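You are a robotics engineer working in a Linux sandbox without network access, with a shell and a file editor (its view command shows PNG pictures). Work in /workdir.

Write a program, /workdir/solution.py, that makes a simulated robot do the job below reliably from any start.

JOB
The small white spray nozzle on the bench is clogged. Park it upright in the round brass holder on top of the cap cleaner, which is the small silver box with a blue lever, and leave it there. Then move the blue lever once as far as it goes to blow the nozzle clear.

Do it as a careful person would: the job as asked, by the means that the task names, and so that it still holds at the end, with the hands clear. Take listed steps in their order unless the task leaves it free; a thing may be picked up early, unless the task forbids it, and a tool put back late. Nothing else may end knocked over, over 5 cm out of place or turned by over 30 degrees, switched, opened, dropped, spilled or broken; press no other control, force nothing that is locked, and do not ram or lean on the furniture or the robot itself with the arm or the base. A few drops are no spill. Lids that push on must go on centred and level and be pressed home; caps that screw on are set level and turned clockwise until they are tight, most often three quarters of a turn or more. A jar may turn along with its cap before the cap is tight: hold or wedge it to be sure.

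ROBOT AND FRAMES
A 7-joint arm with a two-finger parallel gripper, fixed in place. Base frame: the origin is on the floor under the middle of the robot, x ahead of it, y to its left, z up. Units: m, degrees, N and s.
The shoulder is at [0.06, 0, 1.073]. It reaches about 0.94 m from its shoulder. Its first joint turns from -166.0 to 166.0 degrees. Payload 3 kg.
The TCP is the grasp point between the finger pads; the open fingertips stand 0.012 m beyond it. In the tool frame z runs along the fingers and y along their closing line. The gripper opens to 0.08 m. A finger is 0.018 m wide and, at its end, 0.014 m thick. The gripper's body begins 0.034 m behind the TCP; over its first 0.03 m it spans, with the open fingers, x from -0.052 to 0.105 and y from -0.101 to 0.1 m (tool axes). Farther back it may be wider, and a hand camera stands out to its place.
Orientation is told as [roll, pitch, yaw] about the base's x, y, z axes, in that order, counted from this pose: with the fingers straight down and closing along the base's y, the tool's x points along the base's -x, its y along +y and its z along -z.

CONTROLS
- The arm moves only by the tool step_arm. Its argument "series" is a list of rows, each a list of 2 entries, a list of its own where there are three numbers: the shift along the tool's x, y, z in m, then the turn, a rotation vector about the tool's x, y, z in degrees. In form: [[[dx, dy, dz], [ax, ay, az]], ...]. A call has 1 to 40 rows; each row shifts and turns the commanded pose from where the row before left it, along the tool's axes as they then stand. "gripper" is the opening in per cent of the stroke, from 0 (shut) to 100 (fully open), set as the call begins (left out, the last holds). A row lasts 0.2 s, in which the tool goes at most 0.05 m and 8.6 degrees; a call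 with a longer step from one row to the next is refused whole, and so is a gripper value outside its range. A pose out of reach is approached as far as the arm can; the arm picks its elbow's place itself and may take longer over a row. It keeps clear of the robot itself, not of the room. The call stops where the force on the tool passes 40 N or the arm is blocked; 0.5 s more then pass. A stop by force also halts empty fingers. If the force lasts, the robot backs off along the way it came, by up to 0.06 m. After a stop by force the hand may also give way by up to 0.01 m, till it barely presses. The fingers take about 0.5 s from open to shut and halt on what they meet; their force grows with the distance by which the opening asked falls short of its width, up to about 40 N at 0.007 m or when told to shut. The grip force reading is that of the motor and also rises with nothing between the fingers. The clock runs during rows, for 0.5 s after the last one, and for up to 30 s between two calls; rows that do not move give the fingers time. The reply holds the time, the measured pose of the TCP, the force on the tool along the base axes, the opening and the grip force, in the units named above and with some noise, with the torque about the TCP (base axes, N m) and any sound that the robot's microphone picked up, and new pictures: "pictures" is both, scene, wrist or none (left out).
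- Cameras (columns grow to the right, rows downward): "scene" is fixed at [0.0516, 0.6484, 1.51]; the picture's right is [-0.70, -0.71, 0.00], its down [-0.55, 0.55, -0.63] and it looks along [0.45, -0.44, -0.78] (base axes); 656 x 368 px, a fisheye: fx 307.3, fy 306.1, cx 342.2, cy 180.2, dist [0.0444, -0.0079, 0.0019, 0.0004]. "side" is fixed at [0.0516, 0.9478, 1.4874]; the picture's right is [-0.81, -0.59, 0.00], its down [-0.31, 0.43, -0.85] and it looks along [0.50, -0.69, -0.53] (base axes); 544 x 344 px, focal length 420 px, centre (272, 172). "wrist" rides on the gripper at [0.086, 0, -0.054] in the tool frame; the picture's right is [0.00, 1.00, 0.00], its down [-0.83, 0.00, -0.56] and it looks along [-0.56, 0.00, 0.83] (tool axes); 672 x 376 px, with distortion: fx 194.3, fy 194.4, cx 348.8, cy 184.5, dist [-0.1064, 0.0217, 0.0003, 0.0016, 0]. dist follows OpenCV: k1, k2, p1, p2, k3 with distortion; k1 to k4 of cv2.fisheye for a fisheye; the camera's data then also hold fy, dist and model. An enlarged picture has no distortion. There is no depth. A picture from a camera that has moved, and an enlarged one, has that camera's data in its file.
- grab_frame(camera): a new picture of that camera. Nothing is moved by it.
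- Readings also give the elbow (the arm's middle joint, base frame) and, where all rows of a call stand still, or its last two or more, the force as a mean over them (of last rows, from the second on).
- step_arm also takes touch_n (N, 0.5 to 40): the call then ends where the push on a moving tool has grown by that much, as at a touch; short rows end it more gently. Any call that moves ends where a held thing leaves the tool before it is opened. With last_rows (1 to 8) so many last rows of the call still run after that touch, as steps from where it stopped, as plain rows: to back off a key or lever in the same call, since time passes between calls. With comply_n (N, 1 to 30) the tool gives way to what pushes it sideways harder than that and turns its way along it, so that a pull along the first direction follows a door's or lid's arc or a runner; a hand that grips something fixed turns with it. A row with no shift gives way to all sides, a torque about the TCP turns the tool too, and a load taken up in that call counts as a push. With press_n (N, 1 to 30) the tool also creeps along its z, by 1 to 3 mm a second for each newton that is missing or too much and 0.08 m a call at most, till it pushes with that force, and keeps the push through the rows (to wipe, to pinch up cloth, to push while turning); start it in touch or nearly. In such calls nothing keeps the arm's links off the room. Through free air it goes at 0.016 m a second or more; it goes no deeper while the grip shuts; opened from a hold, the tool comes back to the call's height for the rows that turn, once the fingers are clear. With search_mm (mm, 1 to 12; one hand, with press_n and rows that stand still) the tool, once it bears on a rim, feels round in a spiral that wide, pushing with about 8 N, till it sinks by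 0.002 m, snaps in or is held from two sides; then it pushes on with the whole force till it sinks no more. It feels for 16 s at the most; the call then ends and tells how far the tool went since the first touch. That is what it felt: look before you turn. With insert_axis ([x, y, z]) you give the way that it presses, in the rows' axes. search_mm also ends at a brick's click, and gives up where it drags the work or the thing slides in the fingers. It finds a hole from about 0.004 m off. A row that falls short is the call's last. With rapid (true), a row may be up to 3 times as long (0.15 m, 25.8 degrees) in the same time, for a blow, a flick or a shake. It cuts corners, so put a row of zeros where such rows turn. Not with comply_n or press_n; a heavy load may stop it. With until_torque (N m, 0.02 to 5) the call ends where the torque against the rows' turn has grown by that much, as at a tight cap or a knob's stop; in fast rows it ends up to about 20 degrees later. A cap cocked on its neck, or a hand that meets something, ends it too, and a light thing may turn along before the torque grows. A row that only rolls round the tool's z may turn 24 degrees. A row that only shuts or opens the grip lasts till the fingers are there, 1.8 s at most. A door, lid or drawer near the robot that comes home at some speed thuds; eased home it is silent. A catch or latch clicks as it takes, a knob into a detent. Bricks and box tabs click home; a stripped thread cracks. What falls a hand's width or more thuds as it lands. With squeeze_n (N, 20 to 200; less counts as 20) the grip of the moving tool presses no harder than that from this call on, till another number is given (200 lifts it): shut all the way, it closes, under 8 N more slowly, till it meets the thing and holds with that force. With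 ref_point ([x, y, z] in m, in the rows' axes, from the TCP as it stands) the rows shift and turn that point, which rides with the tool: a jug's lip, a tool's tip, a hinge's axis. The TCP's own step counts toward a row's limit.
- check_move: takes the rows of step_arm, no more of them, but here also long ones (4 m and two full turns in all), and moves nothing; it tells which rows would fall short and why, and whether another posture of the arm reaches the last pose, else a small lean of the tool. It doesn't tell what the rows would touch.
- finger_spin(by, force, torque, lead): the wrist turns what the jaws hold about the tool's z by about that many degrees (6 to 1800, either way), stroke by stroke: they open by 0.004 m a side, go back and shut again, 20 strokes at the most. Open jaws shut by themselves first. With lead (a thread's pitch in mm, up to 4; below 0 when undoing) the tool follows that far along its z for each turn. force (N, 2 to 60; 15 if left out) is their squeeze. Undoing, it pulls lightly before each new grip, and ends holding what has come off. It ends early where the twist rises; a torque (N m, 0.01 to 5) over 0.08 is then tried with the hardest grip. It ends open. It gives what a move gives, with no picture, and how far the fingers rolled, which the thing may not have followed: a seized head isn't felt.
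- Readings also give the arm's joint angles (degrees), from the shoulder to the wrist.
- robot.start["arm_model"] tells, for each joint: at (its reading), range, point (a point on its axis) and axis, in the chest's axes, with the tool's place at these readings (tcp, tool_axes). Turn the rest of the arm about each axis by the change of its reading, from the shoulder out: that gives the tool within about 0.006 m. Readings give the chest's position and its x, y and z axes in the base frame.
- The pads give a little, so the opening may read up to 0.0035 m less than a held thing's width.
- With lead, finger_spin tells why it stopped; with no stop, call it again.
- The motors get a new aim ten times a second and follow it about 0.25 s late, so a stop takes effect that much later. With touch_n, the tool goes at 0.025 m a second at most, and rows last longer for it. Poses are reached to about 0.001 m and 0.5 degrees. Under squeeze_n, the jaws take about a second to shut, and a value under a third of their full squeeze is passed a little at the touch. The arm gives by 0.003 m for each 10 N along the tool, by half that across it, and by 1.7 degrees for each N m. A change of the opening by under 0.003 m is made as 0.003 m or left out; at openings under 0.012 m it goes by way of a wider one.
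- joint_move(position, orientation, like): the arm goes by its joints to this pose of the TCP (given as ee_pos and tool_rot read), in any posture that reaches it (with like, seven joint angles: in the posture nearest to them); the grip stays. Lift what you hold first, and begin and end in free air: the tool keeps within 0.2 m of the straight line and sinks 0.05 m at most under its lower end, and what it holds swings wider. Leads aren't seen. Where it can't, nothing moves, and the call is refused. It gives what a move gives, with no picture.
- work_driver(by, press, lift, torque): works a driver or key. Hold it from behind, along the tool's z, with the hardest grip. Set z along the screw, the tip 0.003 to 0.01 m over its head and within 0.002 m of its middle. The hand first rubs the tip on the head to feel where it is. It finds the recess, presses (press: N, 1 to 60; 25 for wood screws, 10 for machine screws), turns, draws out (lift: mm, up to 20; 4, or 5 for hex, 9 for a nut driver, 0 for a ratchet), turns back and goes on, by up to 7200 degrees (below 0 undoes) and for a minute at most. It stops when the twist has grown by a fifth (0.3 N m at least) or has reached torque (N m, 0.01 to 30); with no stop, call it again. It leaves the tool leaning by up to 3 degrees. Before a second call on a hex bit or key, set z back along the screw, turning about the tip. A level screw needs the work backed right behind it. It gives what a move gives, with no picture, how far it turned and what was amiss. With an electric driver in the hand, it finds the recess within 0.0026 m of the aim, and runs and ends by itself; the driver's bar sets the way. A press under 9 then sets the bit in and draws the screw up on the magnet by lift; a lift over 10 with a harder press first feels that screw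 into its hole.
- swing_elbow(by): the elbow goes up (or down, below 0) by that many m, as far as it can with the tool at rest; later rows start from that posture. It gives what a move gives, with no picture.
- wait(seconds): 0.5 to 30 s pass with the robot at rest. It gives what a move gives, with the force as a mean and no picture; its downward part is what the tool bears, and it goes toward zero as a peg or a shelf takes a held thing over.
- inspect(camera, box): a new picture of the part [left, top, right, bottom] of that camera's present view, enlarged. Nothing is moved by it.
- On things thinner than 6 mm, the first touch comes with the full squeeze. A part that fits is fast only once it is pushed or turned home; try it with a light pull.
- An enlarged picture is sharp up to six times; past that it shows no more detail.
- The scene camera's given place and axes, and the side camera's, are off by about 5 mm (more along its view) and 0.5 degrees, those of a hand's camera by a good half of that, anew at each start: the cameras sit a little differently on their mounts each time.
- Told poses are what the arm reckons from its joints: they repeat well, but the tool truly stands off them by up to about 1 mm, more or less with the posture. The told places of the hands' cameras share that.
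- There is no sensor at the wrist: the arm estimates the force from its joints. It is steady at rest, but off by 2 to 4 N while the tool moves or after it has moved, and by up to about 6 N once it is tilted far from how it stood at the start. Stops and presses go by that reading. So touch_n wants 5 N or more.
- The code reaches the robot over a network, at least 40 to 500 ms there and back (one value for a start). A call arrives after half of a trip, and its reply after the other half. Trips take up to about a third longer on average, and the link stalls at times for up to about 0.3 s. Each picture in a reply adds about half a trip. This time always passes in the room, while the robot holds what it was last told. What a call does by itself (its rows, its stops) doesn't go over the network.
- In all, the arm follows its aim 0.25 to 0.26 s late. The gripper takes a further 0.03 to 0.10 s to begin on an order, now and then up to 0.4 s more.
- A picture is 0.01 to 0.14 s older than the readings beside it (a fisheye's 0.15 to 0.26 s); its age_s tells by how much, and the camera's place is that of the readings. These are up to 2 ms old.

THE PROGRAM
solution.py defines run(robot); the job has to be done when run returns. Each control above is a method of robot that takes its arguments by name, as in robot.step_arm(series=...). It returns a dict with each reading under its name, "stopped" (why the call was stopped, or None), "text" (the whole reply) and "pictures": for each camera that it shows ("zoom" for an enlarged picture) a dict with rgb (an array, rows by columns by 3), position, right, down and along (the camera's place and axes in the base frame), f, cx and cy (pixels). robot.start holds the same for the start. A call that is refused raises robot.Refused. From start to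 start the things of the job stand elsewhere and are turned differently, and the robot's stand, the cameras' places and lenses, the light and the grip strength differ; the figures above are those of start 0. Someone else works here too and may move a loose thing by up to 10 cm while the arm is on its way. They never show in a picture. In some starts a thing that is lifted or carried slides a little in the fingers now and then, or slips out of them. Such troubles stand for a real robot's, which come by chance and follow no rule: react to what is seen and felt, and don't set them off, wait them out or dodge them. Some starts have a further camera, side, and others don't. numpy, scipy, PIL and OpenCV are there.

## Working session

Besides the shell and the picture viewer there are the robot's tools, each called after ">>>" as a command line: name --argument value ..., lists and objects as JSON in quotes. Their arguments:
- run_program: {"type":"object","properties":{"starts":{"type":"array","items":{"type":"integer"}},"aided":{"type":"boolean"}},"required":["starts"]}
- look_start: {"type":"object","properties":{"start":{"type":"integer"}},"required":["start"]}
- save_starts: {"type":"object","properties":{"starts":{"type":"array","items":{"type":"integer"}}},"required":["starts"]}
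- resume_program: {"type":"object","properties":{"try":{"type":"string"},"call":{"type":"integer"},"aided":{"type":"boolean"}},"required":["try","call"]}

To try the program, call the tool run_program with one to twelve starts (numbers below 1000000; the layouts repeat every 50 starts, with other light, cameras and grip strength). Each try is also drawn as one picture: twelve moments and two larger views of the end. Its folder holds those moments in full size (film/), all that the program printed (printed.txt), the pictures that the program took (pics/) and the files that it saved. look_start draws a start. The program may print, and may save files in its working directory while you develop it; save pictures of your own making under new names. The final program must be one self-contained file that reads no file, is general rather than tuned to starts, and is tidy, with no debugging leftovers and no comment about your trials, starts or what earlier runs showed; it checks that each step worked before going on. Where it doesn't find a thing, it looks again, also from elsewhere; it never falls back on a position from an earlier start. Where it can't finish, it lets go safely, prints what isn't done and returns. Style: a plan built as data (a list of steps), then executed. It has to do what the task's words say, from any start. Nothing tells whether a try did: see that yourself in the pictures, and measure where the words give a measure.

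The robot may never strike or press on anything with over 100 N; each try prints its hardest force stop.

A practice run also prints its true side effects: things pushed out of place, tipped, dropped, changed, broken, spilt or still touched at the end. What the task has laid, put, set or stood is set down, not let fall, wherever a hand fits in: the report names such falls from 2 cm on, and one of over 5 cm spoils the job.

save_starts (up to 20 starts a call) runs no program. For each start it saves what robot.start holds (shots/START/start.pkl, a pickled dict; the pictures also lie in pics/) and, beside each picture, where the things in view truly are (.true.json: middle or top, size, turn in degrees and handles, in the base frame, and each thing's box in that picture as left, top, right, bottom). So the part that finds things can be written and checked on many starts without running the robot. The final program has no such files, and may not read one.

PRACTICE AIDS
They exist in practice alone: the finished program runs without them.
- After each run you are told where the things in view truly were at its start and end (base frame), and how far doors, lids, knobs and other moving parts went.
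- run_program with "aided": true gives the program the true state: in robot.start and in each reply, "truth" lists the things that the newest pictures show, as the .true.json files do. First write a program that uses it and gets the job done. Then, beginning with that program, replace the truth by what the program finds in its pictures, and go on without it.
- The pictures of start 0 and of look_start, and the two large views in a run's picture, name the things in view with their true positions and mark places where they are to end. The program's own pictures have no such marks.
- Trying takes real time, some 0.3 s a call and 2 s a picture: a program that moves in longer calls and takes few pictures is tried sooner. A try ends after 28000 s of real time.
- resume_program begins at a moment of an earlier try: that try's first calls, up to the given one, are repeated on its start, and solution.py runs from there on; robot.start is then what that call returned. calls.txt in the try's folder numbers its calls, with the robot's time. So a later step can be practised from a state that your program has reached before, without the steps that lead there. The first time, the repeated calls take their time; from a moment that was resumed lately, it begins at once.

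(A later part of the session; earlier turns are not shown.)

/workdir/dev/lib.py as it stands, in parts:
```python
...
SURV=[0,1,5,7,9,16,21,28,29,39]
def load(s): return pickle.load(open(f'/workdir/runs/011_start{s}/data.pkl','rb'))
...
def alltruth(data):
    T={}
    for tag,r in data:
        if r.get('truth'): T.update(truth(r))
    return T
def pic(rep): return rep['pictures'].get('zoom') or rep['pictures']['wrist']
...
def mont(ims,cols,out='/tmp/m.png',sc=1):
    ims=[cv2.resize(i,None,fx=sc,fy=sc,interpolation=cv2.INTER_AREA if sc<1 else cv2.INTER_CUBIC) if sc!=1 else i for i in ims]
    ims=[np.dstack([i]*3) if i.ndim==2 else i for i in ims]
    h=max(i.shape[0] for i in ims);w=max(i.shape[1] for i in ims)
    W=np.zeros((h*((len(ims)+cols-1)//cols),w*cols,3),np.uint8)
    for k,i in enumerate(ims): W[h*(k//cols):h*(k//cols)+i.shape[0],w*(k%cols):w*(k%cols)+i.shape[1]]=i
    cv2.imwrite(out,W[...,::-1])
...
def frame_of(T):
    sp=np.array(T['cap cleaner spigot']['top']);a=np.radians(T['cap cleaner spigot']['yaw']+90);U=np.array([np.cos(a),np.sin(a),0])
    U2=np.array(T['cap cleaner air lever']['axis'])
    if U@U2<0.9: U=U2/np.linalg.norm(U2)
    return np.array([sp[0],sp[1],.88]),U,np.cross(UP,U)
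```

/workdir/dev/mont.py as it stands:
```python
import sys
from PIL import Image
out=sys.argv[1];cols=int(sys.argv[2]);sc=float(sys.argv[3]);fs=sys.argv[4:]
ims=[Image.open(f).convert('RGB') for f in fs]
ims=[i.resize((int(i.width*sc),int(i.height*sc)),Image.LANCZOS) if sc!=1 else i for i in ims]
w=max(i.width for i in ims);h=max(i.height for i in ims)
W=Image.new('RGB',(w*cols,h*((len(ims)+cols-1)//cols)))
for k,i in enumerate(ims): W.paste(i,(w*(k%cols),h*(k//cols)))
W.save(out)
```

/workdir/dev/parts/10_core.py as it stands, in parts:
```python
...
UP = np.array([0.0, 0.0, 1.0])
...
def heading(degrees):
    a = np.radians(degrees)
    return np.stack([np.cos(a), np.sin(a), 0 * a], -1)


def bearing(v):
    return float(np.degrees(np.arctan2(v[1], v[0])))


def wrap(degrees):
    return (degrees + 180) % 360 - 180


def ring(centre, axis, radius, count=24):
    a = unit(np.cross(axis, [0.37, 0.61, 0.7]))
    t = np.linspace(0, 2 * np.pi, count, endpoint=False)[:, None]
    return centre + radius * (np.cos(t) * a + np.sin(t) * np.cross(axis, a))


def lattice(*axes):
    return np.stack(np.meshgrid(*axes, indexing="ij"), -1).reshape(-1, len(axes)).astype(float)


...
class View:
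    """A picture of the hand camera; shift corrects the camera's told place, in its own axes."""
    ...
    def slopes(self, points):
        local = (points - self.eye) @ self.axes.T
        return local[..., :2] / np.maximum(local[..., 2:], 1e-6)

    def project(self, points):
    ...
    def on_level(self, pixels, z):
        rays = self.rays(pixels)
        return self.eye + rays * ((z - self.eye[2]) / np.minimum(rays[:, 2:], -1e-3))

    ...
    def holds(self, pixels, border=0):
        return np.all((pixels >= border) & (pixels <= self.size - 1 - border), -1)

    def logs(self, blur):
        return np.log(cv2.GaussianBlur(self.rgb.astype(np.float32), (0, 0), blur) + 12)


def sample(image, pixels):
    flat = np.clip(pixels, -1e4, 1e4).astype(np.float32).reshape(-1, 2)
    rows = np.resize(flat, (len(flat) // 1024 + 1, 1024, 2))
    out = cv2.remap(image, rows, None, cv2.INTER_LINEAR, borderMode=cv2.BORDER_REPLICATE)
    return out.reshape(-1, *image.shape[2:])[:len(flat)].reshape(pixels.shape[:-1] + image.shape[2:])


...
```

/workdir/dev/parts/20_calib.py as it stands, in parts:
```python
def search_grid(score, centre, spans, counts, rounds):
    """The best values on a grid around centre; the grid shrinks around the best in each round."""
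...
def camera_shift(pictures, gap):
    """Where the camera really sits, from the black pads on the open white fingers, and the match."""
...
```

```bash
cd /workdir/dev; cat > parts/30_cleaner.py <<'EOF'


# ---------------------------------------------------------------- the cap cleaner
# Its own frame: the origin lies on the bench under the holder, x runs along the lever's axle
# toward the lever, y toward the clear guard at the back, z up.

PLATE = ((-0.073, -0.062, 0.0), (0.073, 0.105, 0.006))
HOUSING = ((-0.037, -0.037, 0.0), (0.037, 0.074, 0.060))
GUARD = ((-0.037, 0.053, 0.060), (0.037, 0.060, 0.146))
CUP_RADIUS, CUP_FLOOR, CUP_RIM = 0.0143, 0.064, 0.071
PIVOT = np.array([0.056, 0.040, 0.040])
GRIP_RADIUS, GRIP_SPAN = 0.0135, (0.05, 0.14)
LEVER_REST, LEVER_TRAVEL = 30.0, 35.0

YELLOW = np.array([0.5, 0.5, -1.0])
BLUE = np.array([-1.0, 0.0, 1.0])
RED = np.array([1.0, -0.5, -0.5])
BRIGHT = np.ones(3) / 3


def lever_line(angle):
    """The lever's direction at this angle from upright, in the cleaner's frame."""
    return np.array([0.0, -np.sin(np.radians(angle)), np.cos(np.radians(angle))])


def lever_grip(angle):
    line = lever_line(angle)
    return np.vstack([ring(PIVOT + r * line, line, GRIP_RADIUS) for r in GRIP_SPAN])


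def box_corners(low, high):
    return lattice(*zip(low, high))


def placed(points, poses):
    """Points of the cleaner's frame in the base frame, for poses (x, y, z, yaw)."""
    poses = np.asarray(poses, float)[..., None, :]
    along = heading(poses[..., 3])
    return poses[..., :3] + points[:, :1] * along + points[:, 1:2] * np.cross(UP, along) + points[:, 2:] * UP


def spot_cleaner(views):
    """A rough pose of the cleaner in wide views, and how well they show it (0 to 1 for each view)."""
    rim = [(x, y, np.sign(x), 0) for x in (-0.073, 0.073) for y in (-0.04, -0.01, 0.02, 0.05, 0.08)]
    rim = np.array(rim + [(x, y, 0, np.sign(y)) for x in (-0.045, -0.015, 0.015, 0.045) for y in (-0.062, 0.105)])
    groups = [ring(CUP_RIM * UP, UP, 0.006, 4),
              np.array([(x, y, 0.06) for x in (-0.024, 0.024) for y in (-0.024, 0, 0.03)] + [(0, 0.03, 0.06)]),
              np.c_[rim[:, :2] - 0.01 * rim[:, 2:], np.full(len(rim), 0.006)],
              np.c_[rim[:, :2] + 0.01 * rim[:, 2:], np.zeros(len(rim))],
              PIVOT + np.linspace(0.065, 0.13, 5)[:, None] * lever_line(LEVER_REST)]
    cuts = np.cumsum([len(group) for group in groups])[:-1]
    images = [view.logs(0.8) for view in views]

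    def score(poses):
        points = placed(np.vstack(groups), poses)
        total = np.zeros(len(poses))
        for view, image in zip(views, images):
            pixels = view.project(points)
            cup, top, plate, bench, lever = np.split(sample(image, pixels), cuts, 1)
            grey = np.median(top @ YELLOW, 1)
            total += (np.clip(((cup @ YELLOW).mean(1) - grey) / 0.7, 0, 1)
                      * np.clip(1.3 - np.abs(top @ YELLOW) / 0.4, 0, 1).mean(1)
                      * np.clip(np.tanh(2 * (bench - plate) @ BRIGHT).mean(1), 0, 1)
                      * np.clip((lever @ BLUE - 0.2) / 0.5, 0, 1).mean(1)
                      * view.holds(pixels[:, 0]))
        return total

    found = []
    for view, image in zip(views, images):
        yellow = image @ YELLOW
        spots = np.max([ndimage.gaussian_filter(yellow, s) - ndimage.gaussian_filter(yellow, 2.2 * s)
                        for s in (1.5, 2.5, 4)], 0)
        rows, columns = np.nonzero(spots == ndimage.maximum_filter(spots, 9))
        best = np.argsort(-spots[rows, columns])[:40]
        pixels = np.c_[columns[best], rows[best]]
        cups = np.vstack([view.on_level(pixels, view.eye[2] - drop) for drop in np.geomspace(0.18, 0.75, 14)])
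        poses = np.vstack([np.c_[cups - CUP_RIM * UP, np.full(len(cups), yaw)] for yaw in range(0, 360, 12)])
        found += [search_grid(score, pose, (0.015, 0.015, 0.02, 10), (5, 5, 5, 5), 4)
                  for pose in poses[np.argsort(-score(poses))[:3]]]
    return max(found, key=lambda item: item[1])
EOF
cat > t_c.py <<'EOF'
from lib import *
def err(p,O,U): return ((p[:3]-O)*1e3).round().tolist(),round(wrap(p[3]-bearing(U)))
out=[]
for s in range(40):
    st=pickle.load(open(f'../shots/{s}/start.pkl','rb'));T={}
    for c in('side','scene','wrist'):
        j=json.load(open(f'../shots/{s}/pics/000_{c}.true.json'));T.update({t['name']:t for t in (j if isinstance(j,list) else j['things'])})
    O,U,V=frame_of(T);p=st['pictures']['wrist']
    sh,_=camera_shift([p],.08);t=time.time();v=View(p,sh)
    pose,sc=spot_cleaner([v])
    out.append(f"{s} {sc:.2f} {err(pose,O,U)} px{v.project(O+.07*UP).round().astype(int).tolist()}")
for i in range(0,40,2): print(out[i].ljust(60),out[i+1])
for s in SURV:
    D=load(s);T=alltruth(D);O,U,V=frame_of(T)
    sh,_=camera_shift([pic(r) for t,r in D[:4]],.08);t=time.time()
    pose,sc=spot_cleaner([View(pic(r),sh) for t_,r in D[:4]]);print(s,round(sc,2),err(pose,O,U),round(time.time()-t,1))
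EOF
python t_c.py
```

```text
0 0.53 ([1.0, -14.0, 7.0], -1) px[637, 79]                   1 0.72 ([3.0, 3.0, -10.0], 1) px[395, 159]
2 0.35 ([-4.0, -33.0, 41.0], 1) px[515, 75]                  3 0.67 ([-4.0, -7.0, 10.0], 0) px[410, 166]
4 0.35 ([1.0, -12.0, 9.0], 1) px[584, 9]                     5 0.54 ([-3.0, -7.0, 5.0], 4) px[615, 31]
6 0.69 ([-4.0, 0.0, 7.0], 2) px[405, 157]                    7 0.34 ([-4.0, -16.0, 10.0], 4) px[530, 70]
8 0.56 ([-7.0, -40.0, 27.0], -5) px[611, 107]                9 0.64 ([-32.0, 6.0, 19.0], -2) px[310, 259]
10 0.49 ([-8.0, -3.0, 13.0], -2) px[477, 83]                 11 0.38 ([-1.0, -21.0, 23.0], -5) px[543, 126]
12 0.43 ([3.0, -7.0, -6.0], 9) px[416, 261]                  13 0.71 ([-8.0, -2.0, 9.0], -1) px[459, 192]
14 0.59 ([3.0, 3.0, 0.0], 3) px[251, 215]                    15 0.59 ([-14.0, 1.0, 7.0], 2) px[353, 216]
16 0.55 ([-24.0, -3.0, 26.0], 2) px[375, 222]                17 0.71 ([1.0, 9.0, 7.0], 0) px[244, 197]
18 0.50 ([3.0, -18.0, 12.0], -2) px[563, 83]                 19 0.50 ([1.0, -13.0, -3.0], -1) px[662, 98]
20 0.51 ([15.0, 9.0, -22.0], 14) px[402, 193]                21 0.63 ([-6.0, 3.0, 9.0], 0) px[272, 156]
22 0.44 ([-6.0, 4.0, -4.0], 15) px[545, 151]                 23 0.64 ([-6.0, -5.0, 11.0], -1) px[453, 186]
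24 0.25 ([-29.0, 176.0, -165.0], -126) px[642, -7]           25 0.53 ([-12.0, -8.0, 14.0], -2) px[404, 235]
26 0.59 ([1.0, -1.0, 5.0], 5) px[365, 187]                   27 0.55 ([0.0, -4.0, -2.0], -2) px[373, 211]
28 0.05 ([-27.0, -14.0, 40.0], -33) px[334, 251]             29 0.57 ([11.0, 5.0, -12.0], 5) px[397, 244]
30 0.50 ([3.0, -5.0, 5.0], 3) px[658, 41]                    31 0.56 ([-26.0, -6.0, 21.0], 1) px[388, 236]
32 0.58 ([-7.0, -7.0, 17.0], -3) px[488, 118]                33 0.55 ([-20.0, -1.0, 14.0], 2) px[389, 251]
34 0.60 ([-11.0, -5.0, 8.0], -6) px[414, 242]                35 0.65 ([1.0, 3.0, 2.0], 1) px[316, 172]
36 0.55 ([-1.0, -9.0, 17.0], -2) px[470, 134]                37 0.56 ([8.0, 2.0, -12.0], 5) px[386, 236]
38 0.62 ([-1.0, -7.0, 18.0], 6) px[453, 140]                 39 0.43 ([-7.0, 1.0, 0.0], -1) px[386, 266]
0 1.16 ([1.0, -22.0, 14.0], -1) 2.2
1 2.4 ([-6.0, -2.0, 12.0], 0) 2.6
5 0.91 ([-0.0, 3.0, -6.0], -6) 2.7
7 0.87 ([1.0, -19.0, 13.0], 2) 2.5
9 1.26 ([1.0, -3.0, -3.0], -3) 3.0
16 1.16 ([-12.0, -2.0, 13.0], 2) 2.5
21 1.97 ([-4.0, 1.0, 5.0], -2) 2.5
28 0.12 ([-21.0, -16.0, 38.0], -36) 2.5
29 1.16 ([-23.0, -8.0, 19.0], -8) 2.9
39 1.08 ([3.0, 3.0, -6.0], -1) 2.7
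```

```bash
cd /workdir; python dev/mont.py /tmp/m.png 2 1.2 $(ls runs/011_start28/pics/*wrist.png | head -4)
```

```text
(no output)
```

View /tmp/m.png

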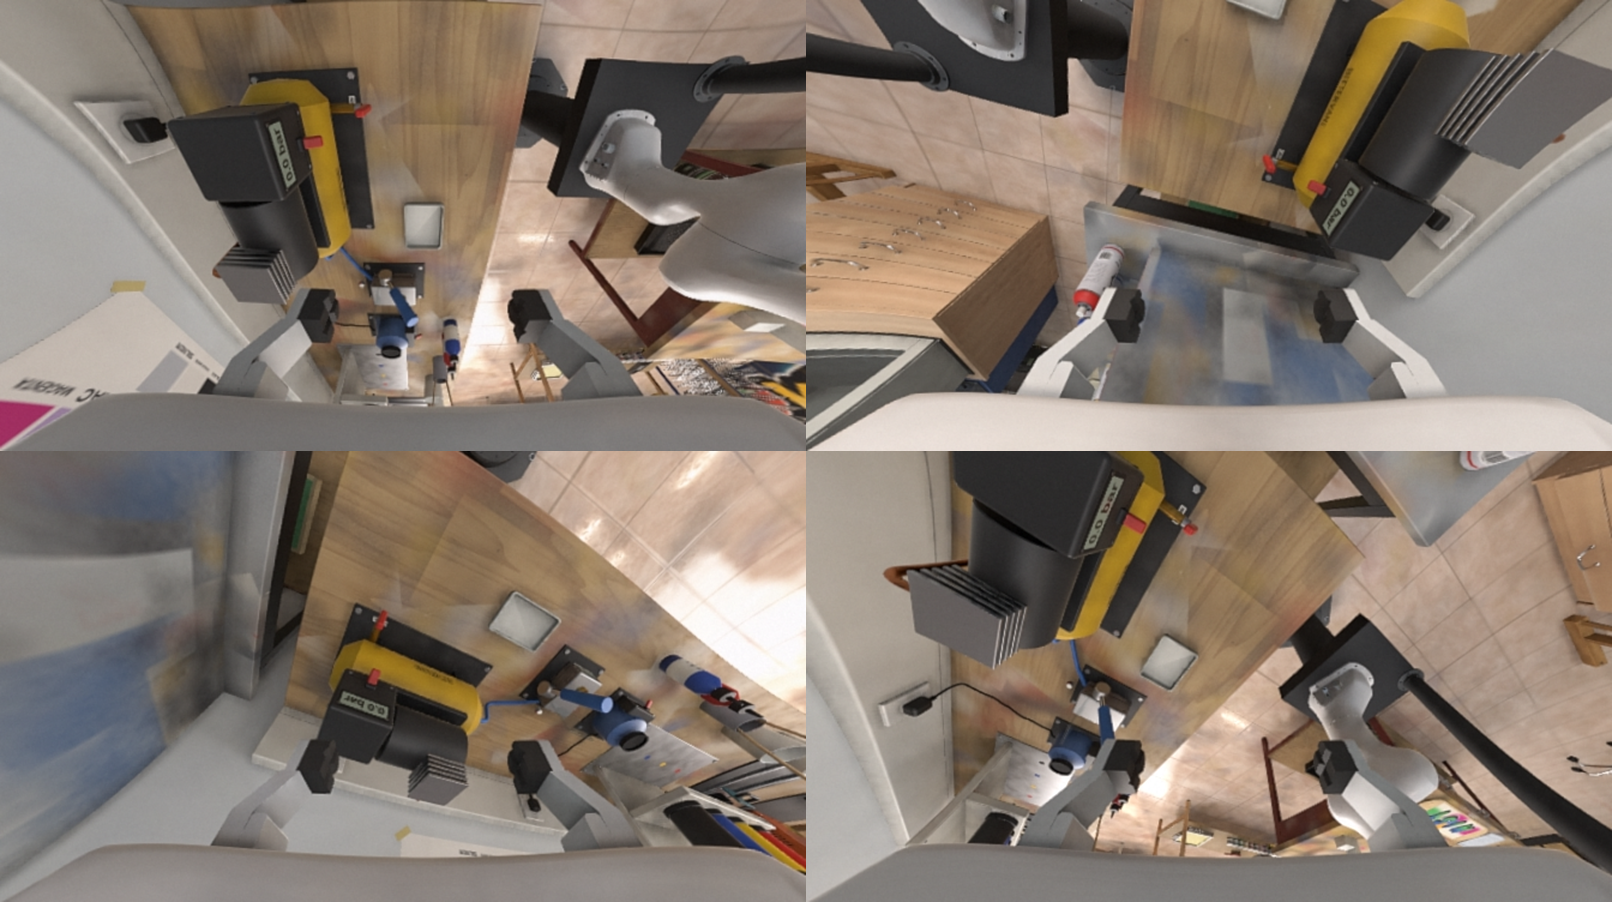

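```bash
cd /workdir/dev; python - <<'EOF'
s=open('parts/30_cleaner.py').read()
a=s.index("    found = []\n    for view, image in zip(views, images):\n        yellow")
s=s[:a]+'''    found = []
    for view, image in zip(views, images):
        for colour, anchor in ((YELLOW, groups[0].mean(0)), (BLUE, groups[-1].mean(0))):
            pixels = blobs(image @ colour, (1.5, 2.5, 4), 25)
            places = np.vstack([view.on_level(pixels, view.eye[2] - drop) for drop in np.geomspace(0.15, 0.75, 15)])
            poses = np.vstack([np.c_[places - placed(anchor[None], [0, 0, 0, yaw]), np.full(len(places), yaw)]
                               for yaw in range(0, 360, 12)])
            found += [search_grid(score, pose, (0.015, 0.015, 0.02, 10), (5, 5, 5, 5), 4)
                      for pose in poses[np.argsort(-score(poses))[:3]]]
    return max(found, key=lambda item: item[1])
'''
s=s.replace("(np.clip(((cup @ YELLOW).mean(1) - grey) / 0.7, 0, 1)","(np.clip(((cup @ YELLOW).mean(1) - grey) / 0.7, 0.35, 1)")
s=s.replace('def spot_cleaner','''def blobs(image, sizes, count):
    """The pixels at which the image has its strongest spots of these sizes."""
    spots = np.max([ndimage.gaussian_filter(image, s) - ndimage.gaussian_filter(image, 2.2 * s) for s in sizes], 0)
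    rows, columns = np.nonzero(spots == ndimage.maximum_filter(spots, 9))
    return np.c_[columns, rows][np.argsort(-spots[rows, columns])[:count]]


def spot_cleaner''')
open('parts/30_cleaner.py','w').write(s)
EOF
python t_c.py | awk '{print}' | sed -n '7p;11,15p;21,30p'
cat > t_o.py <<'EOF'
from lib import *
s=int(sys.argv[1])
D=load(s);T=alltruth(D);O,U,V=frame_of(T)
sh,_=camera_shift([pic(r) for t,r in D[:4]],.08)
vs=[View(pic(r),sh) for t,r in D if t in 'A B H'.split()]
g=lattice(np.linspace(.4,-.35,250),np.linspace(-.7,.7,467)).reshape(250,467,2)
P=O+g[...,1:]*U+g[...,:1]*V
I=[]
for v in vs:
    px=v.project(P);o=sample(v.rgb,px).astype(float);o[~v.holds(px)]=np.nan;I.append(o)
import warnings;warnings.simplefilter('ignore')
I.append(np.nanmedian(I,0))
mont([np.nan_to_num(i).astype(np.uint8) for i in I],4)
EOF
python t_o.py 7
```

```text
12 0.43 ([-1.0, -8.0, -4.0], 9) px[416, 261]                 13 0.71 ([-8.0, -1.0, 10.0], -1) px[459, 192]
20 0.52 ([1.0, 5.0, -5.0], 13) px[402, 193]                  21 0.63 ([-1.0, -1.0, 1.0], 0) px[272, 156]
22 0.44 ([-7.0, -24.0, 12.0], -11) px[545, 151]              23 0.64 ([-7.0, -5.0, 12.0], -1) px[453, 186]
24 0.25 ([11.0, -28.0, 15.0], 6) px[642, -7]                 25 0.54 ([-32.0, -16.0, 30.0], -2) px[404, 235]
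26 0.59 ([-0.0, -2.0, 8.0], 6) px[365, 187]                  27 0.55 ([-7.0, -6.0, 5.0], -1) px[373, 211]
28 0.14 ([-42.0, -30.0, 13.0], -30) px[334, 251]             29 0.57 ([10.0, 4.0, -10.0], 5) px[397, 244]
0 1.17 ([-0.0, -21.0, 12.0], -1) 4.2
1 2.4 ([-6.0, -2.0, 12.0], 0) 4.2
5 0.91 ([-1.0, 5.0, -7.0], -6) 4.3
7 0.96 ([-0.0, -13.0, 9.0], 3) 4.0
9 1.26 ([-6.0, -1.0, 2.0], -3) 3.8
16 1.16 ([-12.0, -2.0, 14.0], 2) 4.0
21 1.98 ([-5.0, 1.0, 7.0], -2) 4.0
28 0.45 ([-20.0, 1.0, 16.0], 0) 3.7
29 1.16 ([-23.0, -8.0, 19.0], -8) 3.9
39 1.07 ([5.0, 3.0, -7.0], 0) 3.9
```

View /tmp/m.png

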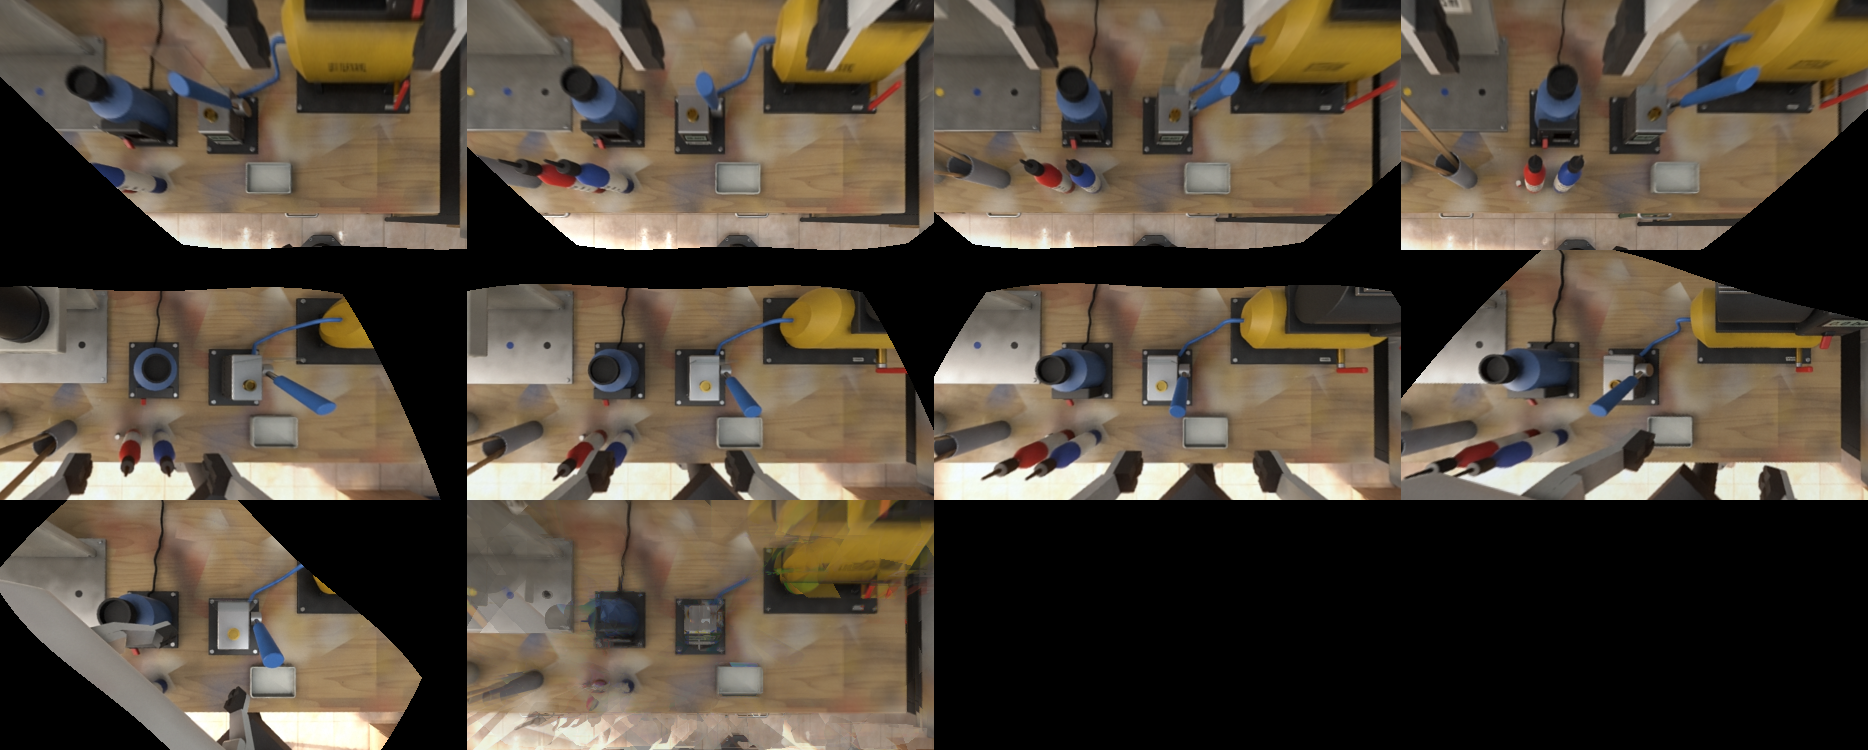

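```bash
cd /workdir/dev; cat > t_o.py <<'EOF'
from lib import *
import warnings;warnings.simplefilter('ignore')
ims=[]
for s in (0,1,16,29):
    D=load(s);T=alltruth(D);O,U,V=frame_of(T)
    sh,_=camera_shift([pic(r) for t,r in D[:4]],.08)
    vs=[View(pic(r),sh) for t,r in D if t in 'A B H'.split()]
    g=lattice(np.linspace(.4,-.35,250),np.linspace(-.7,.7,467)).reshape(250,467,2)
    P=O+g[...,1:]*U+g[...,:1]*V
    I=[]
    for v in vs:
        px=v.project(P);o=sample(v.logs(.7),px);sl=v.slopes(P)
        hand=(sl[...,1]>.68)|((sl[...,1]>.22)&(np.abs(sl[...,0])>.3)&(np.abs(sl[...,0])<.45+sl[...,1]))
        o[~v.holds(px)|hand]=np.nan;I.append(o)
    I=np.array(I);c=(np.abs(g[...,1])<.3)&(np.abs(g[...,0])<.2)
    for _ in range(2):
        ref=np.nanmedian(I,0);I=I-np.nanmedian((I-ref)[:,c],1)[:,None,None]
    ref=np.nanmedian(I,0);w=np.nanmedian(ref[c],0);print(s,np.exp(w)-12,w@YELLOW,w[0]-w[1])
    cm=lambda x:cv2.applyColorMap(np.clip(np.nan_to_num(x)*255,0,255).astype(np.uint8),cv2.COLORMAP_JET)[...,::-1]
    ims+=[np.clip(np.nan_to_num(np.exp(ref)-12),0,255).astype(np.uint8),cm((I[5]-w)@YELLOW+.5),cm(((I[5]-w)@[1,-1,0])*2+.5),cm(np.abs((I[5]-I[2])@BRIGHT)*2)]
mont(ims,4)
EOF
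python t_o.py
```

```text
0 [139.4874 114.5645  89.5271] 0.3103010654449463 0.17974997
1 [127.9269 106.4473  84.0885] 0.2925248146057129 0.16665173
16 [136.5861 114.1408  82.4115] 0.37161850929260254 0.16376543
29 [97.6666 81.7941 63.7972] 0.2912125587463379 0.15634346
```

View /tmp/m.png

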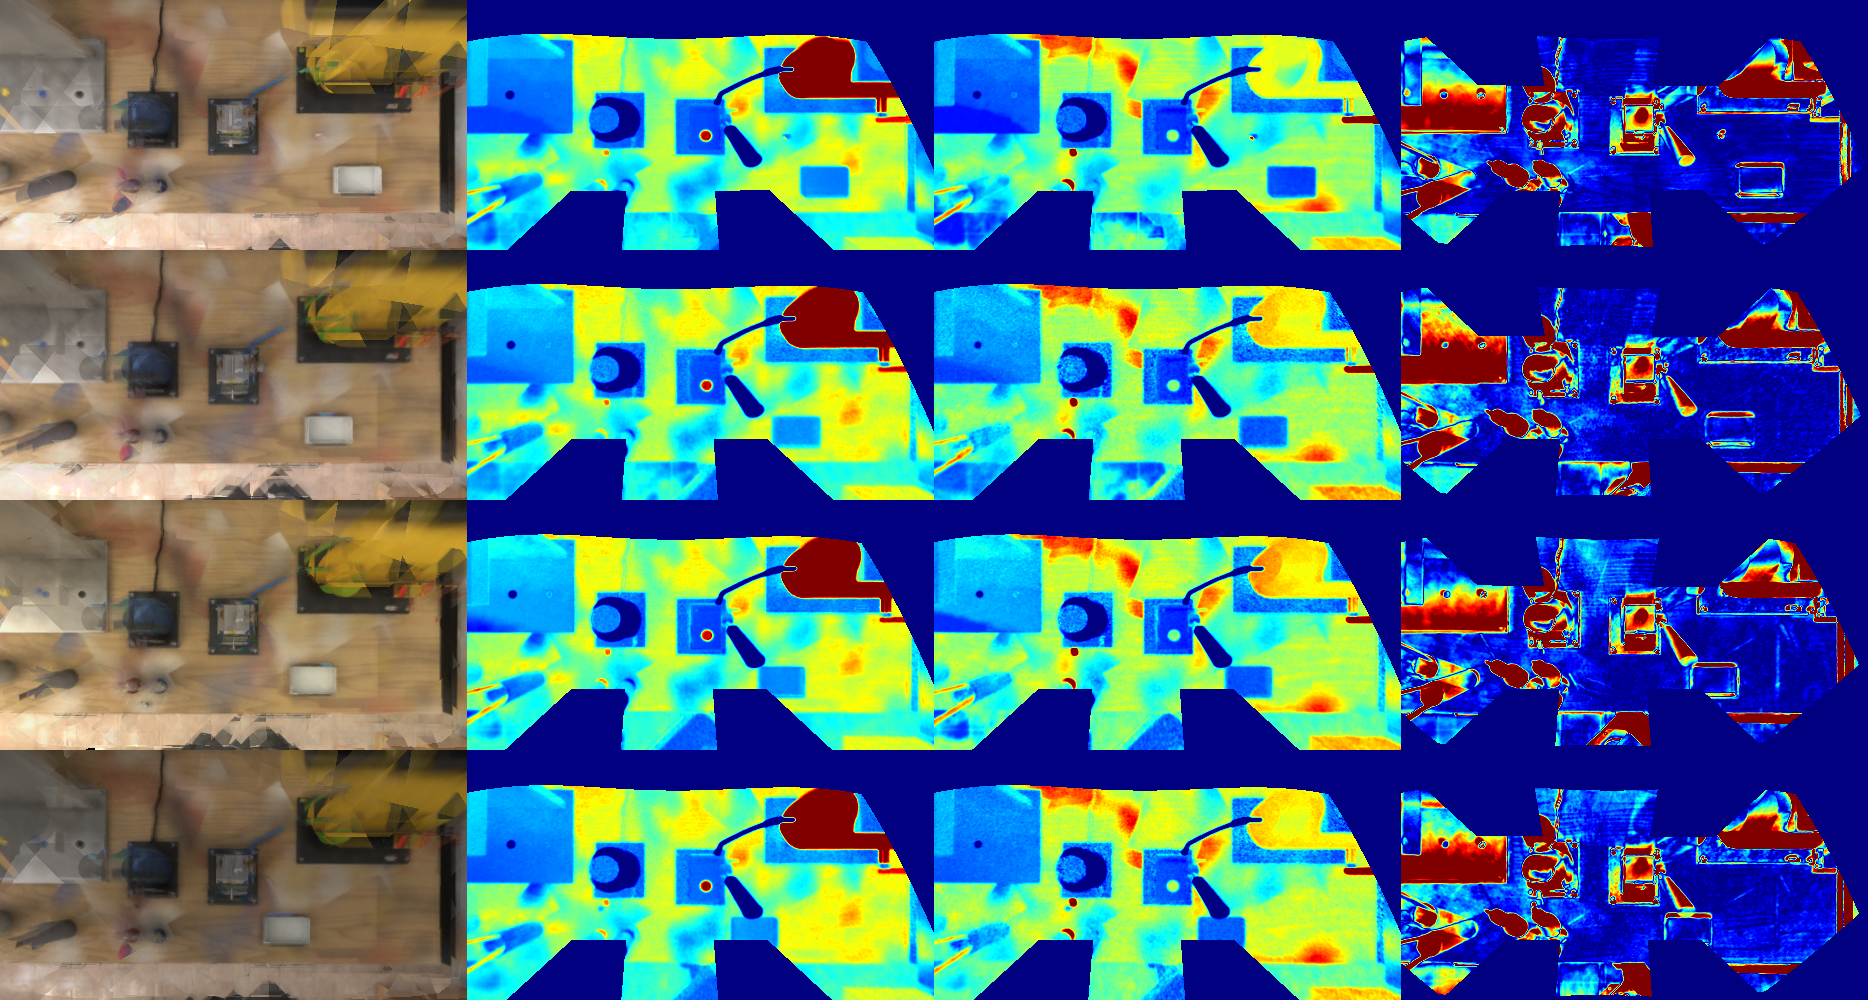

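```bash
cd /workdir/dev; cat > parts/40_map.py <<'EOF'


# ---------------------------------------------------------------- the bench and what stands on it

CELL = 0.004


class Bench:
    """The room above the bench around the cleaner, in the cleaner's frame.

    Space counts as free only where the camera has seen the bench top through it.
    """

    LOW = np.array([-0.80, -0.48, 0.0])
    SHAPE = (400, 220, 60)

    def __init__(self, pose):
        self.pose = pose
        self.origin = pose[:3]
        self.axes = np.array([heading(pose[3]), heading(pose[3] + 90), UP])
        self.cells = self.LOW + CELL * lattice(range(self.SHAPE[0]), range(self.SHAPE[1]), [0]).reshape(
            *self.SHAPE[:2], 3)
        self.views, self.tops = [], []

    def world(self, local):
        return self.origin + np.asarray(local) @ self.axes

    def local(self, points):
        return (points - self.origin) @ self.axes.T

    def flatten(self, view, image, height=0.0):
        """The image as it lies on a level above the bench; masked where the view doesn't show that level."""
        points = self.world(self.cells + height * UP)
        pixels, slopes = view.project(points), view.slopes(points)
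        side, low = np.abs(slopes[..., 0]), slopes[..., 1]
        hidden = ~view.holds(pixels, 2) | (low > 0.68) | ((low > 0.22) & (side > 0.3) & (side < 0.45 + low))
        flat = sample(image, pixels)
        flat[hidden] = np.nan
        return flat

    def add(self, view):
        self.views.append(view)
        self.tops.append(self.flatten(view, view.logs(0.7)))

    def bare_parts(self):
        """For each view, the cells at which it shows the bare bench top."""
        tops = np.array(self.tops)
        near = np.all(np.abs(self.cells[..., :2]) < (0.3, 0.2), -1)
        for _ in range(2):
            tops -= middle((tops - middle(tops))[:, near].swapaxes(0, 1))[:, None, None]
        tops -= middle(middle(tops)[near])
        tones = tops @ np.array([BRIGHT, YELLOW, [1.0, -1.0, 0.0]]).T
        usual = middle(tones)

        def wooden(t):
            return np.all((t > (-0.55, -0.14, -0.075)) & (t < (0.9, 0.35, 0.35)), -1)

        alike = np.all(np.abs(tones - usual) < (0.16, 0.08, 0.06), -1)
        steady = alike.sum(0) >= np.maximum(3, 0.5 * np.isfinite(tones[..., 0]).sum(0))
        stained = (ndimage.distance_transform_edt(~(wooden(usual) & steady)) * CELL < 0.035) \
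            & (np.abs(usual[..., 1]) < 0.4) & (usual[..., 0] > -0.75)
        return ndimage.binary_opening(wooden(tones) | (alike & steady & stained), np.ones((1, 3, 3)))

    def carve(self):
        free = np.zeros(self.SHAPE, np.float32)
        for view, bare in zip(self.views, self.bare_parts()):
            eye = (self.local(view.eye) - self.LOW) / CELL
            for k in range(min(self.SHAPE[2], int(0.9 * eye[2]))):
                grow = eye[2] / (eye[2] - k - 0.5)
                warp = np.array([[grow, 0, eye[1] * (1 - grow)], [0, grow, eye[0] * (1 - grow)]])
                free[..., k] += cv2.warpAffine(bare.astype(np.float32), warp, self.SHAPE[1::-1],
                                               flags=cv2.INTER_LINEAR | cv2.WARP_INVERSE_MAP) > 0.9
        return free


def middle(stack):
    """The median along the first axis, leaving out masked values."""
    ordered = np.sort(stack, 0)
    count = np.isfinite(stack).sum(0, keepdims=True)
    return (np.take_along_axis(ordered, np.maximum(count - 1, 0) // 2, 0)[0]
            + np.take_along_axis(ordered, np.minimum(count // 2, len(stack) - 1), 0)[0]) / 2
EOF
cat >> lib.py <<'EOF'
def jet(x): return cv2.applyColorMap(np.clip(np.nan_to_num(x)*255,0,255).astype(np.uint8),cv2.COLORMAP_TURBO)[...,::-1]
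def top(a): return np.ascontiguousarray(a.swapaxes(0,1)[::-1])
EOF
cat > t_m.py <<'EOF'
from lib import *
ims=[]
for s in map(int,sys.argv[1:]):
    D=load(s);T=alltruth(D);O,U,V=frame_of(T)
    sh,_=camera_shift([pic(r) for t,r in D[:4]],.08)
    t=time.time();B=Bench(np.r_[O,bearing(U)])
    for tg,r in D:
        if tg in 'A B H'.split(): B.add(View(pic(r),sh))
    bare=B.bare_parts();free=B.carve();print(time.time()-t)
    run=np.cumprod(free==0,2).sum(2)
    ims+=[top(bare[2]*255).astype(np.uint8),top(bare[5]*255).astype(np.uint8),top(jet(run/60)),top(jet(np.cumprod(free<2,2).sum(2)/60))]
mont(ims,4,sc=1.2)
EOF
python t_m.py 0 1 7 16 28 29
```

```text
0.9711811542510986
0.9871799945831299
1.0008885860443115
1.0305509567260742
0.953810453414917
1.048452615737915
```

View /tmp/m.png

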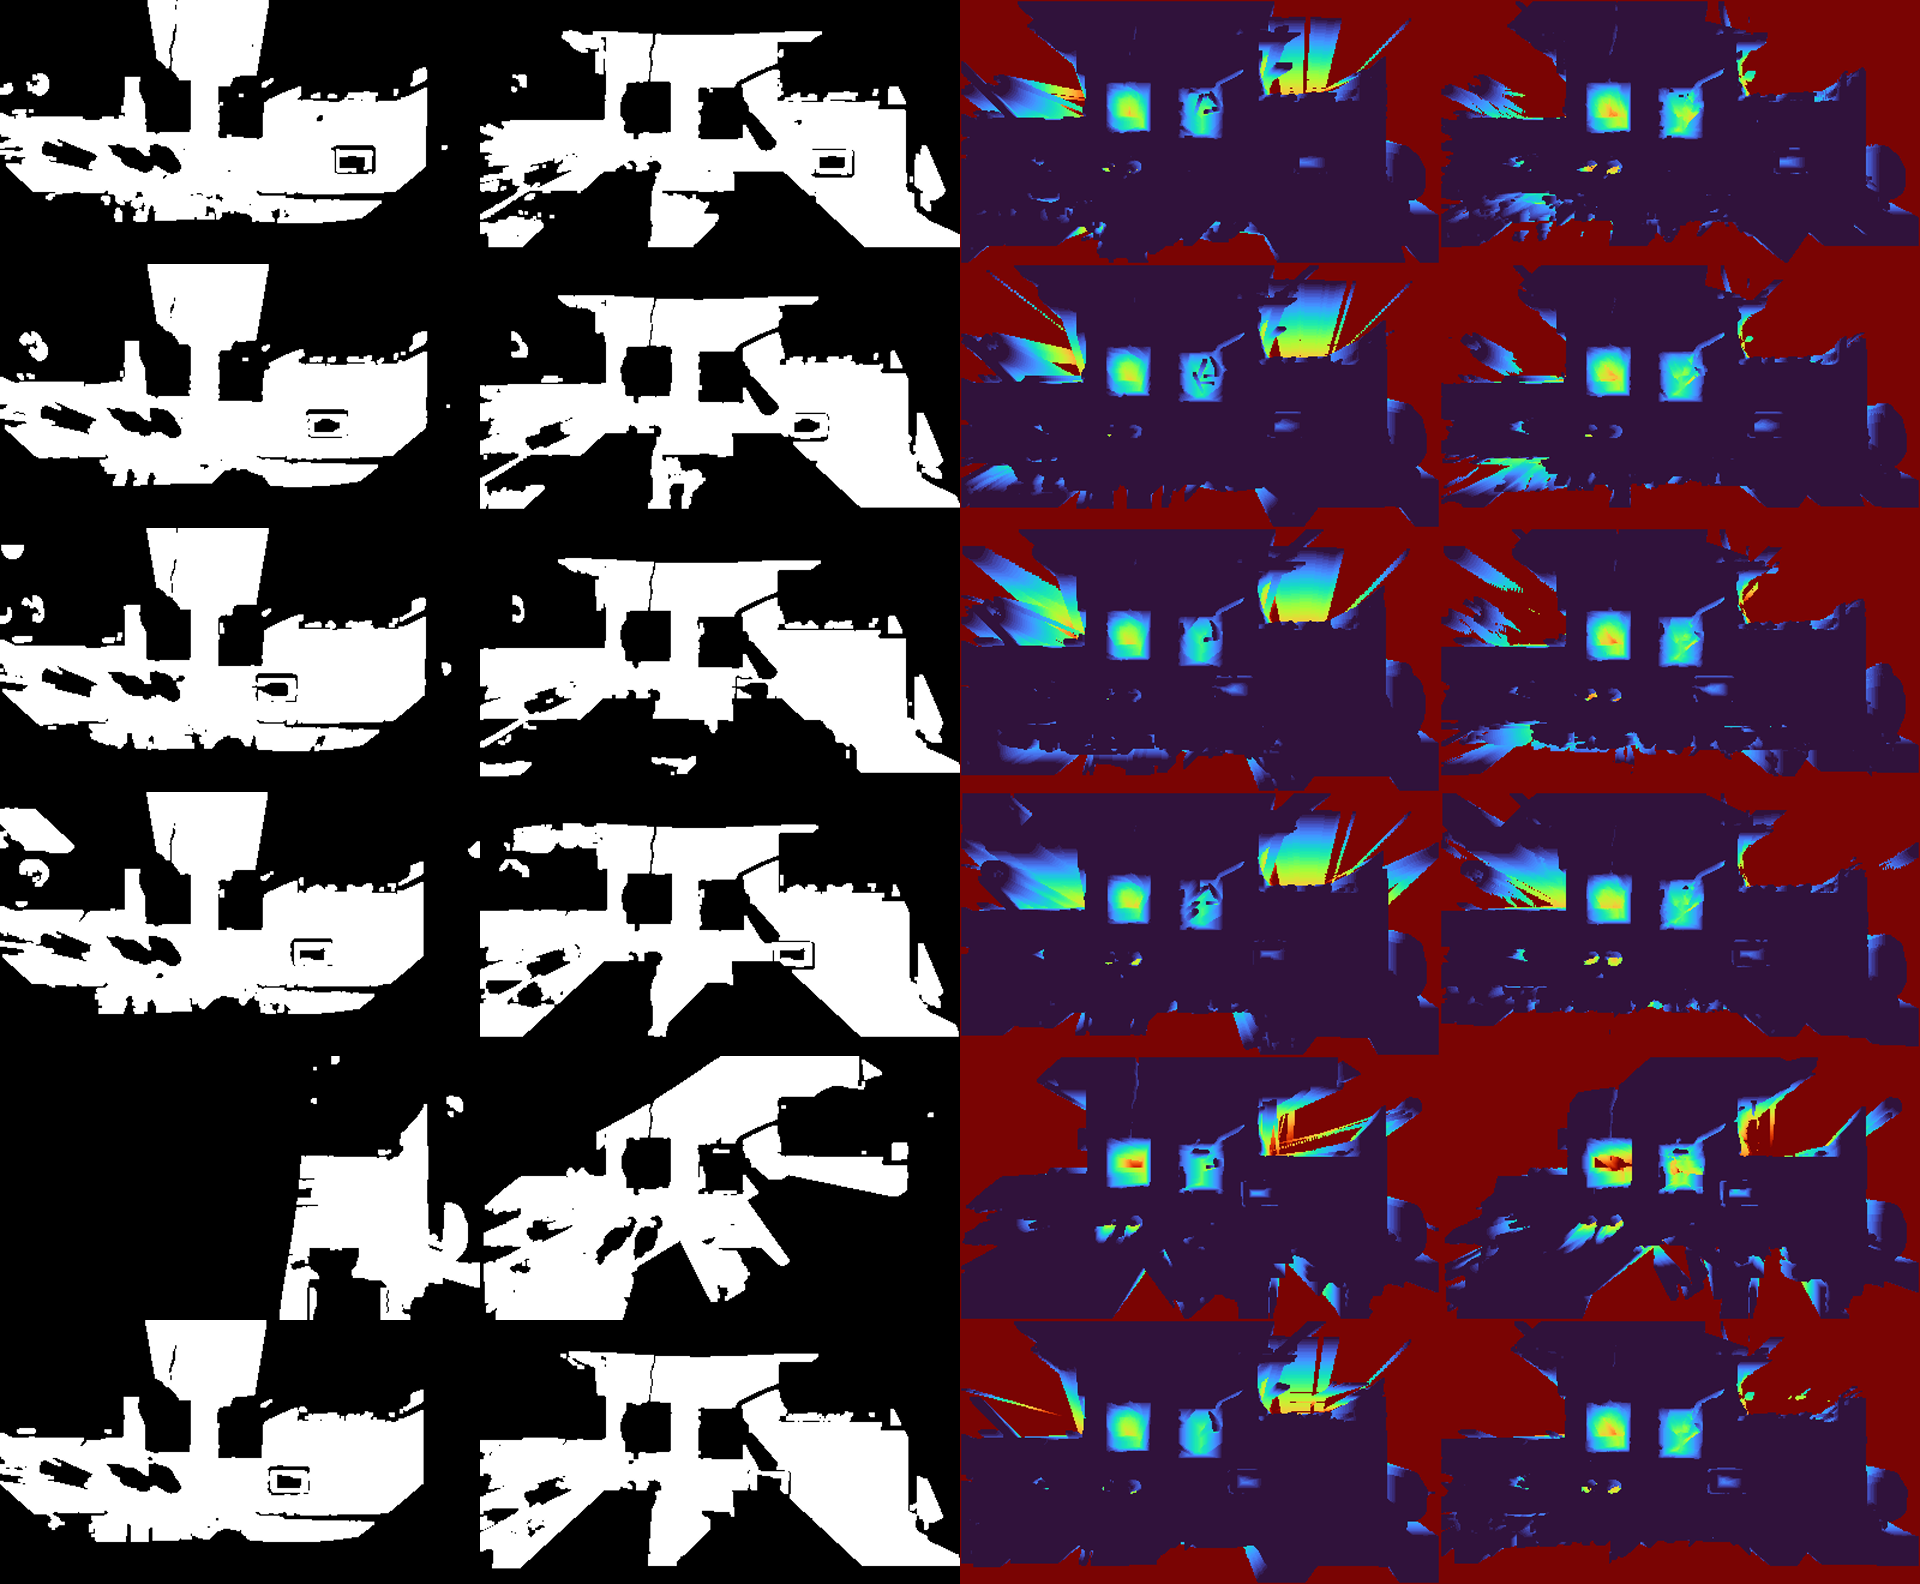

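```bash
cd /workdir/dev; cat > parts/40_map.py <<'EOF'


# ---------------------------------------------------------------- the bench and what stands on it

CELL = 0.005
TONES = np.array([BRIGHT, YELLOW, [1.0, -1.0, 0.0]], np.float32).T


def middle(stack):
    """The median along the first axis, leaving out masked values."""
    ordered = np.sort(stack, 0)
    count = np.isfinite(stack).sum(0, keepdims=True)
    return (np.take_along_axis(ordered, np.maximum(count - 1, 0) // 2, 0)[0]
            + np.take_along_axis(ordered, np.minimum(count // 2, len(stack) - 1), 0)[0]) / 2


def between(values, low, high):
    return np.all((values > low) & (values < high), -1)


class Bench:
    """The bench around the cleaner, in the cleaner's frame, as the wide views show it."""

    LOW = np.array([-0.75, -0.45, 0.0])
    SHAPE = (300, 170, 64)

    def __init__(self, pose):
        self.pose = pose
        self.origin = pose[:3]
        self.axes = np.array([heading(pose[3]), heading(pose[3] + 90), UP])
        self.cells = self.LOW + CELL * lattice(range(self.SHAPE[0]), range(self.SHAPE[1]), [0]).reshape(
            *self.SHAPE[:2], 3)
        self.views, self.tones = [], []

    def world(self, local):
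        return self.origin + np.asarray(local) @ self.axes

    def local(self, points):
        return (points - self.origin) @ self.axes.T

    def add(self, view):
        self.views.append(view)
        self.tones.append(view.without_hand(view.logs(0.7) @ TONES))

    def level(self, height):
        """Brightness, yellowness and redness that each view shows at the cells of a level."""
        points = self.world(self.cells + height * UP)
        return np.array([sample(tones, view.project(points)) for view, tones in zip(self.views, self.tones)])

    def bare_parts(self):
        """For each view, the cells at which it surely shows the bare bench top."""
        tops = self.level(0.0)
        near = between(self.cells[..., :2], (-0.3, -0.2), (0.3, 0.2))
        gains = np.nan_to_num(middle((tops - middle(tops))[:, near].swapaxes(0, 1)))
        gains += middle(middle(tops - gains[:, None, None])[near])
        tops -= gains[:, None, None]
        for tones, gain in zip(self.tones, gains):
            tones -= gain
        tops[~between(tops, (-0.7, -0.3, -0.2), (0.5, 0.35, 0.4))] = np.nan
        tops[(tops[..., 0] > 0.1) & (tops[..., 1] < -0.2)] = np.nan
        usual = middle(tops)
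        alike = between(np.abs(tops - usual), -1, (0.13, 0.06, 0.045))
        steady = alike.sum(0) >= np.maximum(2, 0.5 * np.isfinite(tops[..., 0]).sum(0))
        wood = ndimage.binary_opening(steady & (usual[..., 1] > -0.06), np.ones((3, 3)))
        stained = ndimage.distance_transform_edt(~wood) * CELL < 0.05
        return ndimage.binary_opening(alike & steady & stained, np.ones((1, 2, 2)))

    def measure(self):
        """Heights of what stands here: all that the bench was not seen through, and all that the views agree on."""
        bare = self.bare_parts()
        heights = np.zeros(self.SHAPE[:2])
        standing = np.ones(self.SHAPE[:2], bool)
        self.dbg = np.zeros(self.SHAPE[:2])
        for k in range(self.SHAPE[2]):
            through = np.zeros(self.SHAPE[:2])
            for view, mask in zip(self.views, bare):
                eye = (self.local(view.eye) - self.LOW) / CELL
                grow = eye[2] / max(eye[2] - k - 0.5, 0.1)
                warp = np.array([[grow, 0, eye[1] * (1 - grow)], [0, grow, eye[0] * (1 - grow)]])
                through += cv2.warpAffine(mask.astype(np.float32), warp, self.SHAPE[1::-1],
                                          flags=cv2.INTER_LINEAR | cv2.WARP_INVERSE_MAP) > 0.9
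            standing &= through == 0
            heights[standing] = (k + 1) * CELL
            if k % 2 and k < 48:
                tones = self.level((k + 0.5) * CELL)
                usual = middle(tones)
                seen = np.isfinite(tones[..., 0]).sum(0)
                alike = between(np.abs(tones - usual), -1, (0.45, 0.3, 0.2)).sum(0)
                strong = ~between(usual, (-0.6, -0.45, -0.2), (9, 0.45, 0.5))
                solid = (through == 0) & strong & (alike >= np.maximum(3, 0.7 * seen))
                self.dbg[solid] = (k + 2) * CELL
        self.heights = heights
        return bare
EOF
python - <<'EOF'
s=open('parts/10_core.py').read()
s=s.replace('''

def sample(image''','''
    def without_hand(self, image):
        """The image with its border and the robot's own hand, open or shut, masked out."""
        grid = lattice(range(self.size[1]), range(self.size[0]))[:, ::-1]
        side, low = np.abs((grid[:, 0] - self.centre[0]) / self.focal[0]), (grid[:, 1] - self.centre[1]) / self.focal[1]
        hidden = ~self.holds(grid, 2) | (low > 0.66) | ((low > 0.24) & (side > 0.3) & (side < 0.42 + 0.8 * low))
        return np.where(hidden.reshape(*image.shape[:2], 1), np.nan, image).astype(np.float32)


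def sample(image''')
open('parts/10_core.py','w').write(s)
EOF
cat > t_m.py <<'EOF'
from lib import *
ims=[]
for s in map(int,sys.argv[1:]):
    D=load(s);T=alltruth(D);O,U,V=frame_of(T)
    sh,_=camera_shift([pic(r) for t,r in D[:4]],.08)
    t=time.time();B=Bench(np.r_[O,bearing(U)])
    for tg,r in D:
        if tg in 'A B H N'.split(): B.add(View(pic(r),sh))
    bare=B.measure();print(round(time.time()-t,1),end=' ')
    ims+=[top(bare[2]*255).astype(np.uint8),top(bare[5]*255).astype(np.uint8),top(jet(B.heights/.25)),top(jet(B.dbg/.25))]
mont(ims,4,sc=1.55)
EOF
python t_m.py 0 1 7 16 29
```

```text
1.5 1.5 1.5 1.5 1.5 
```

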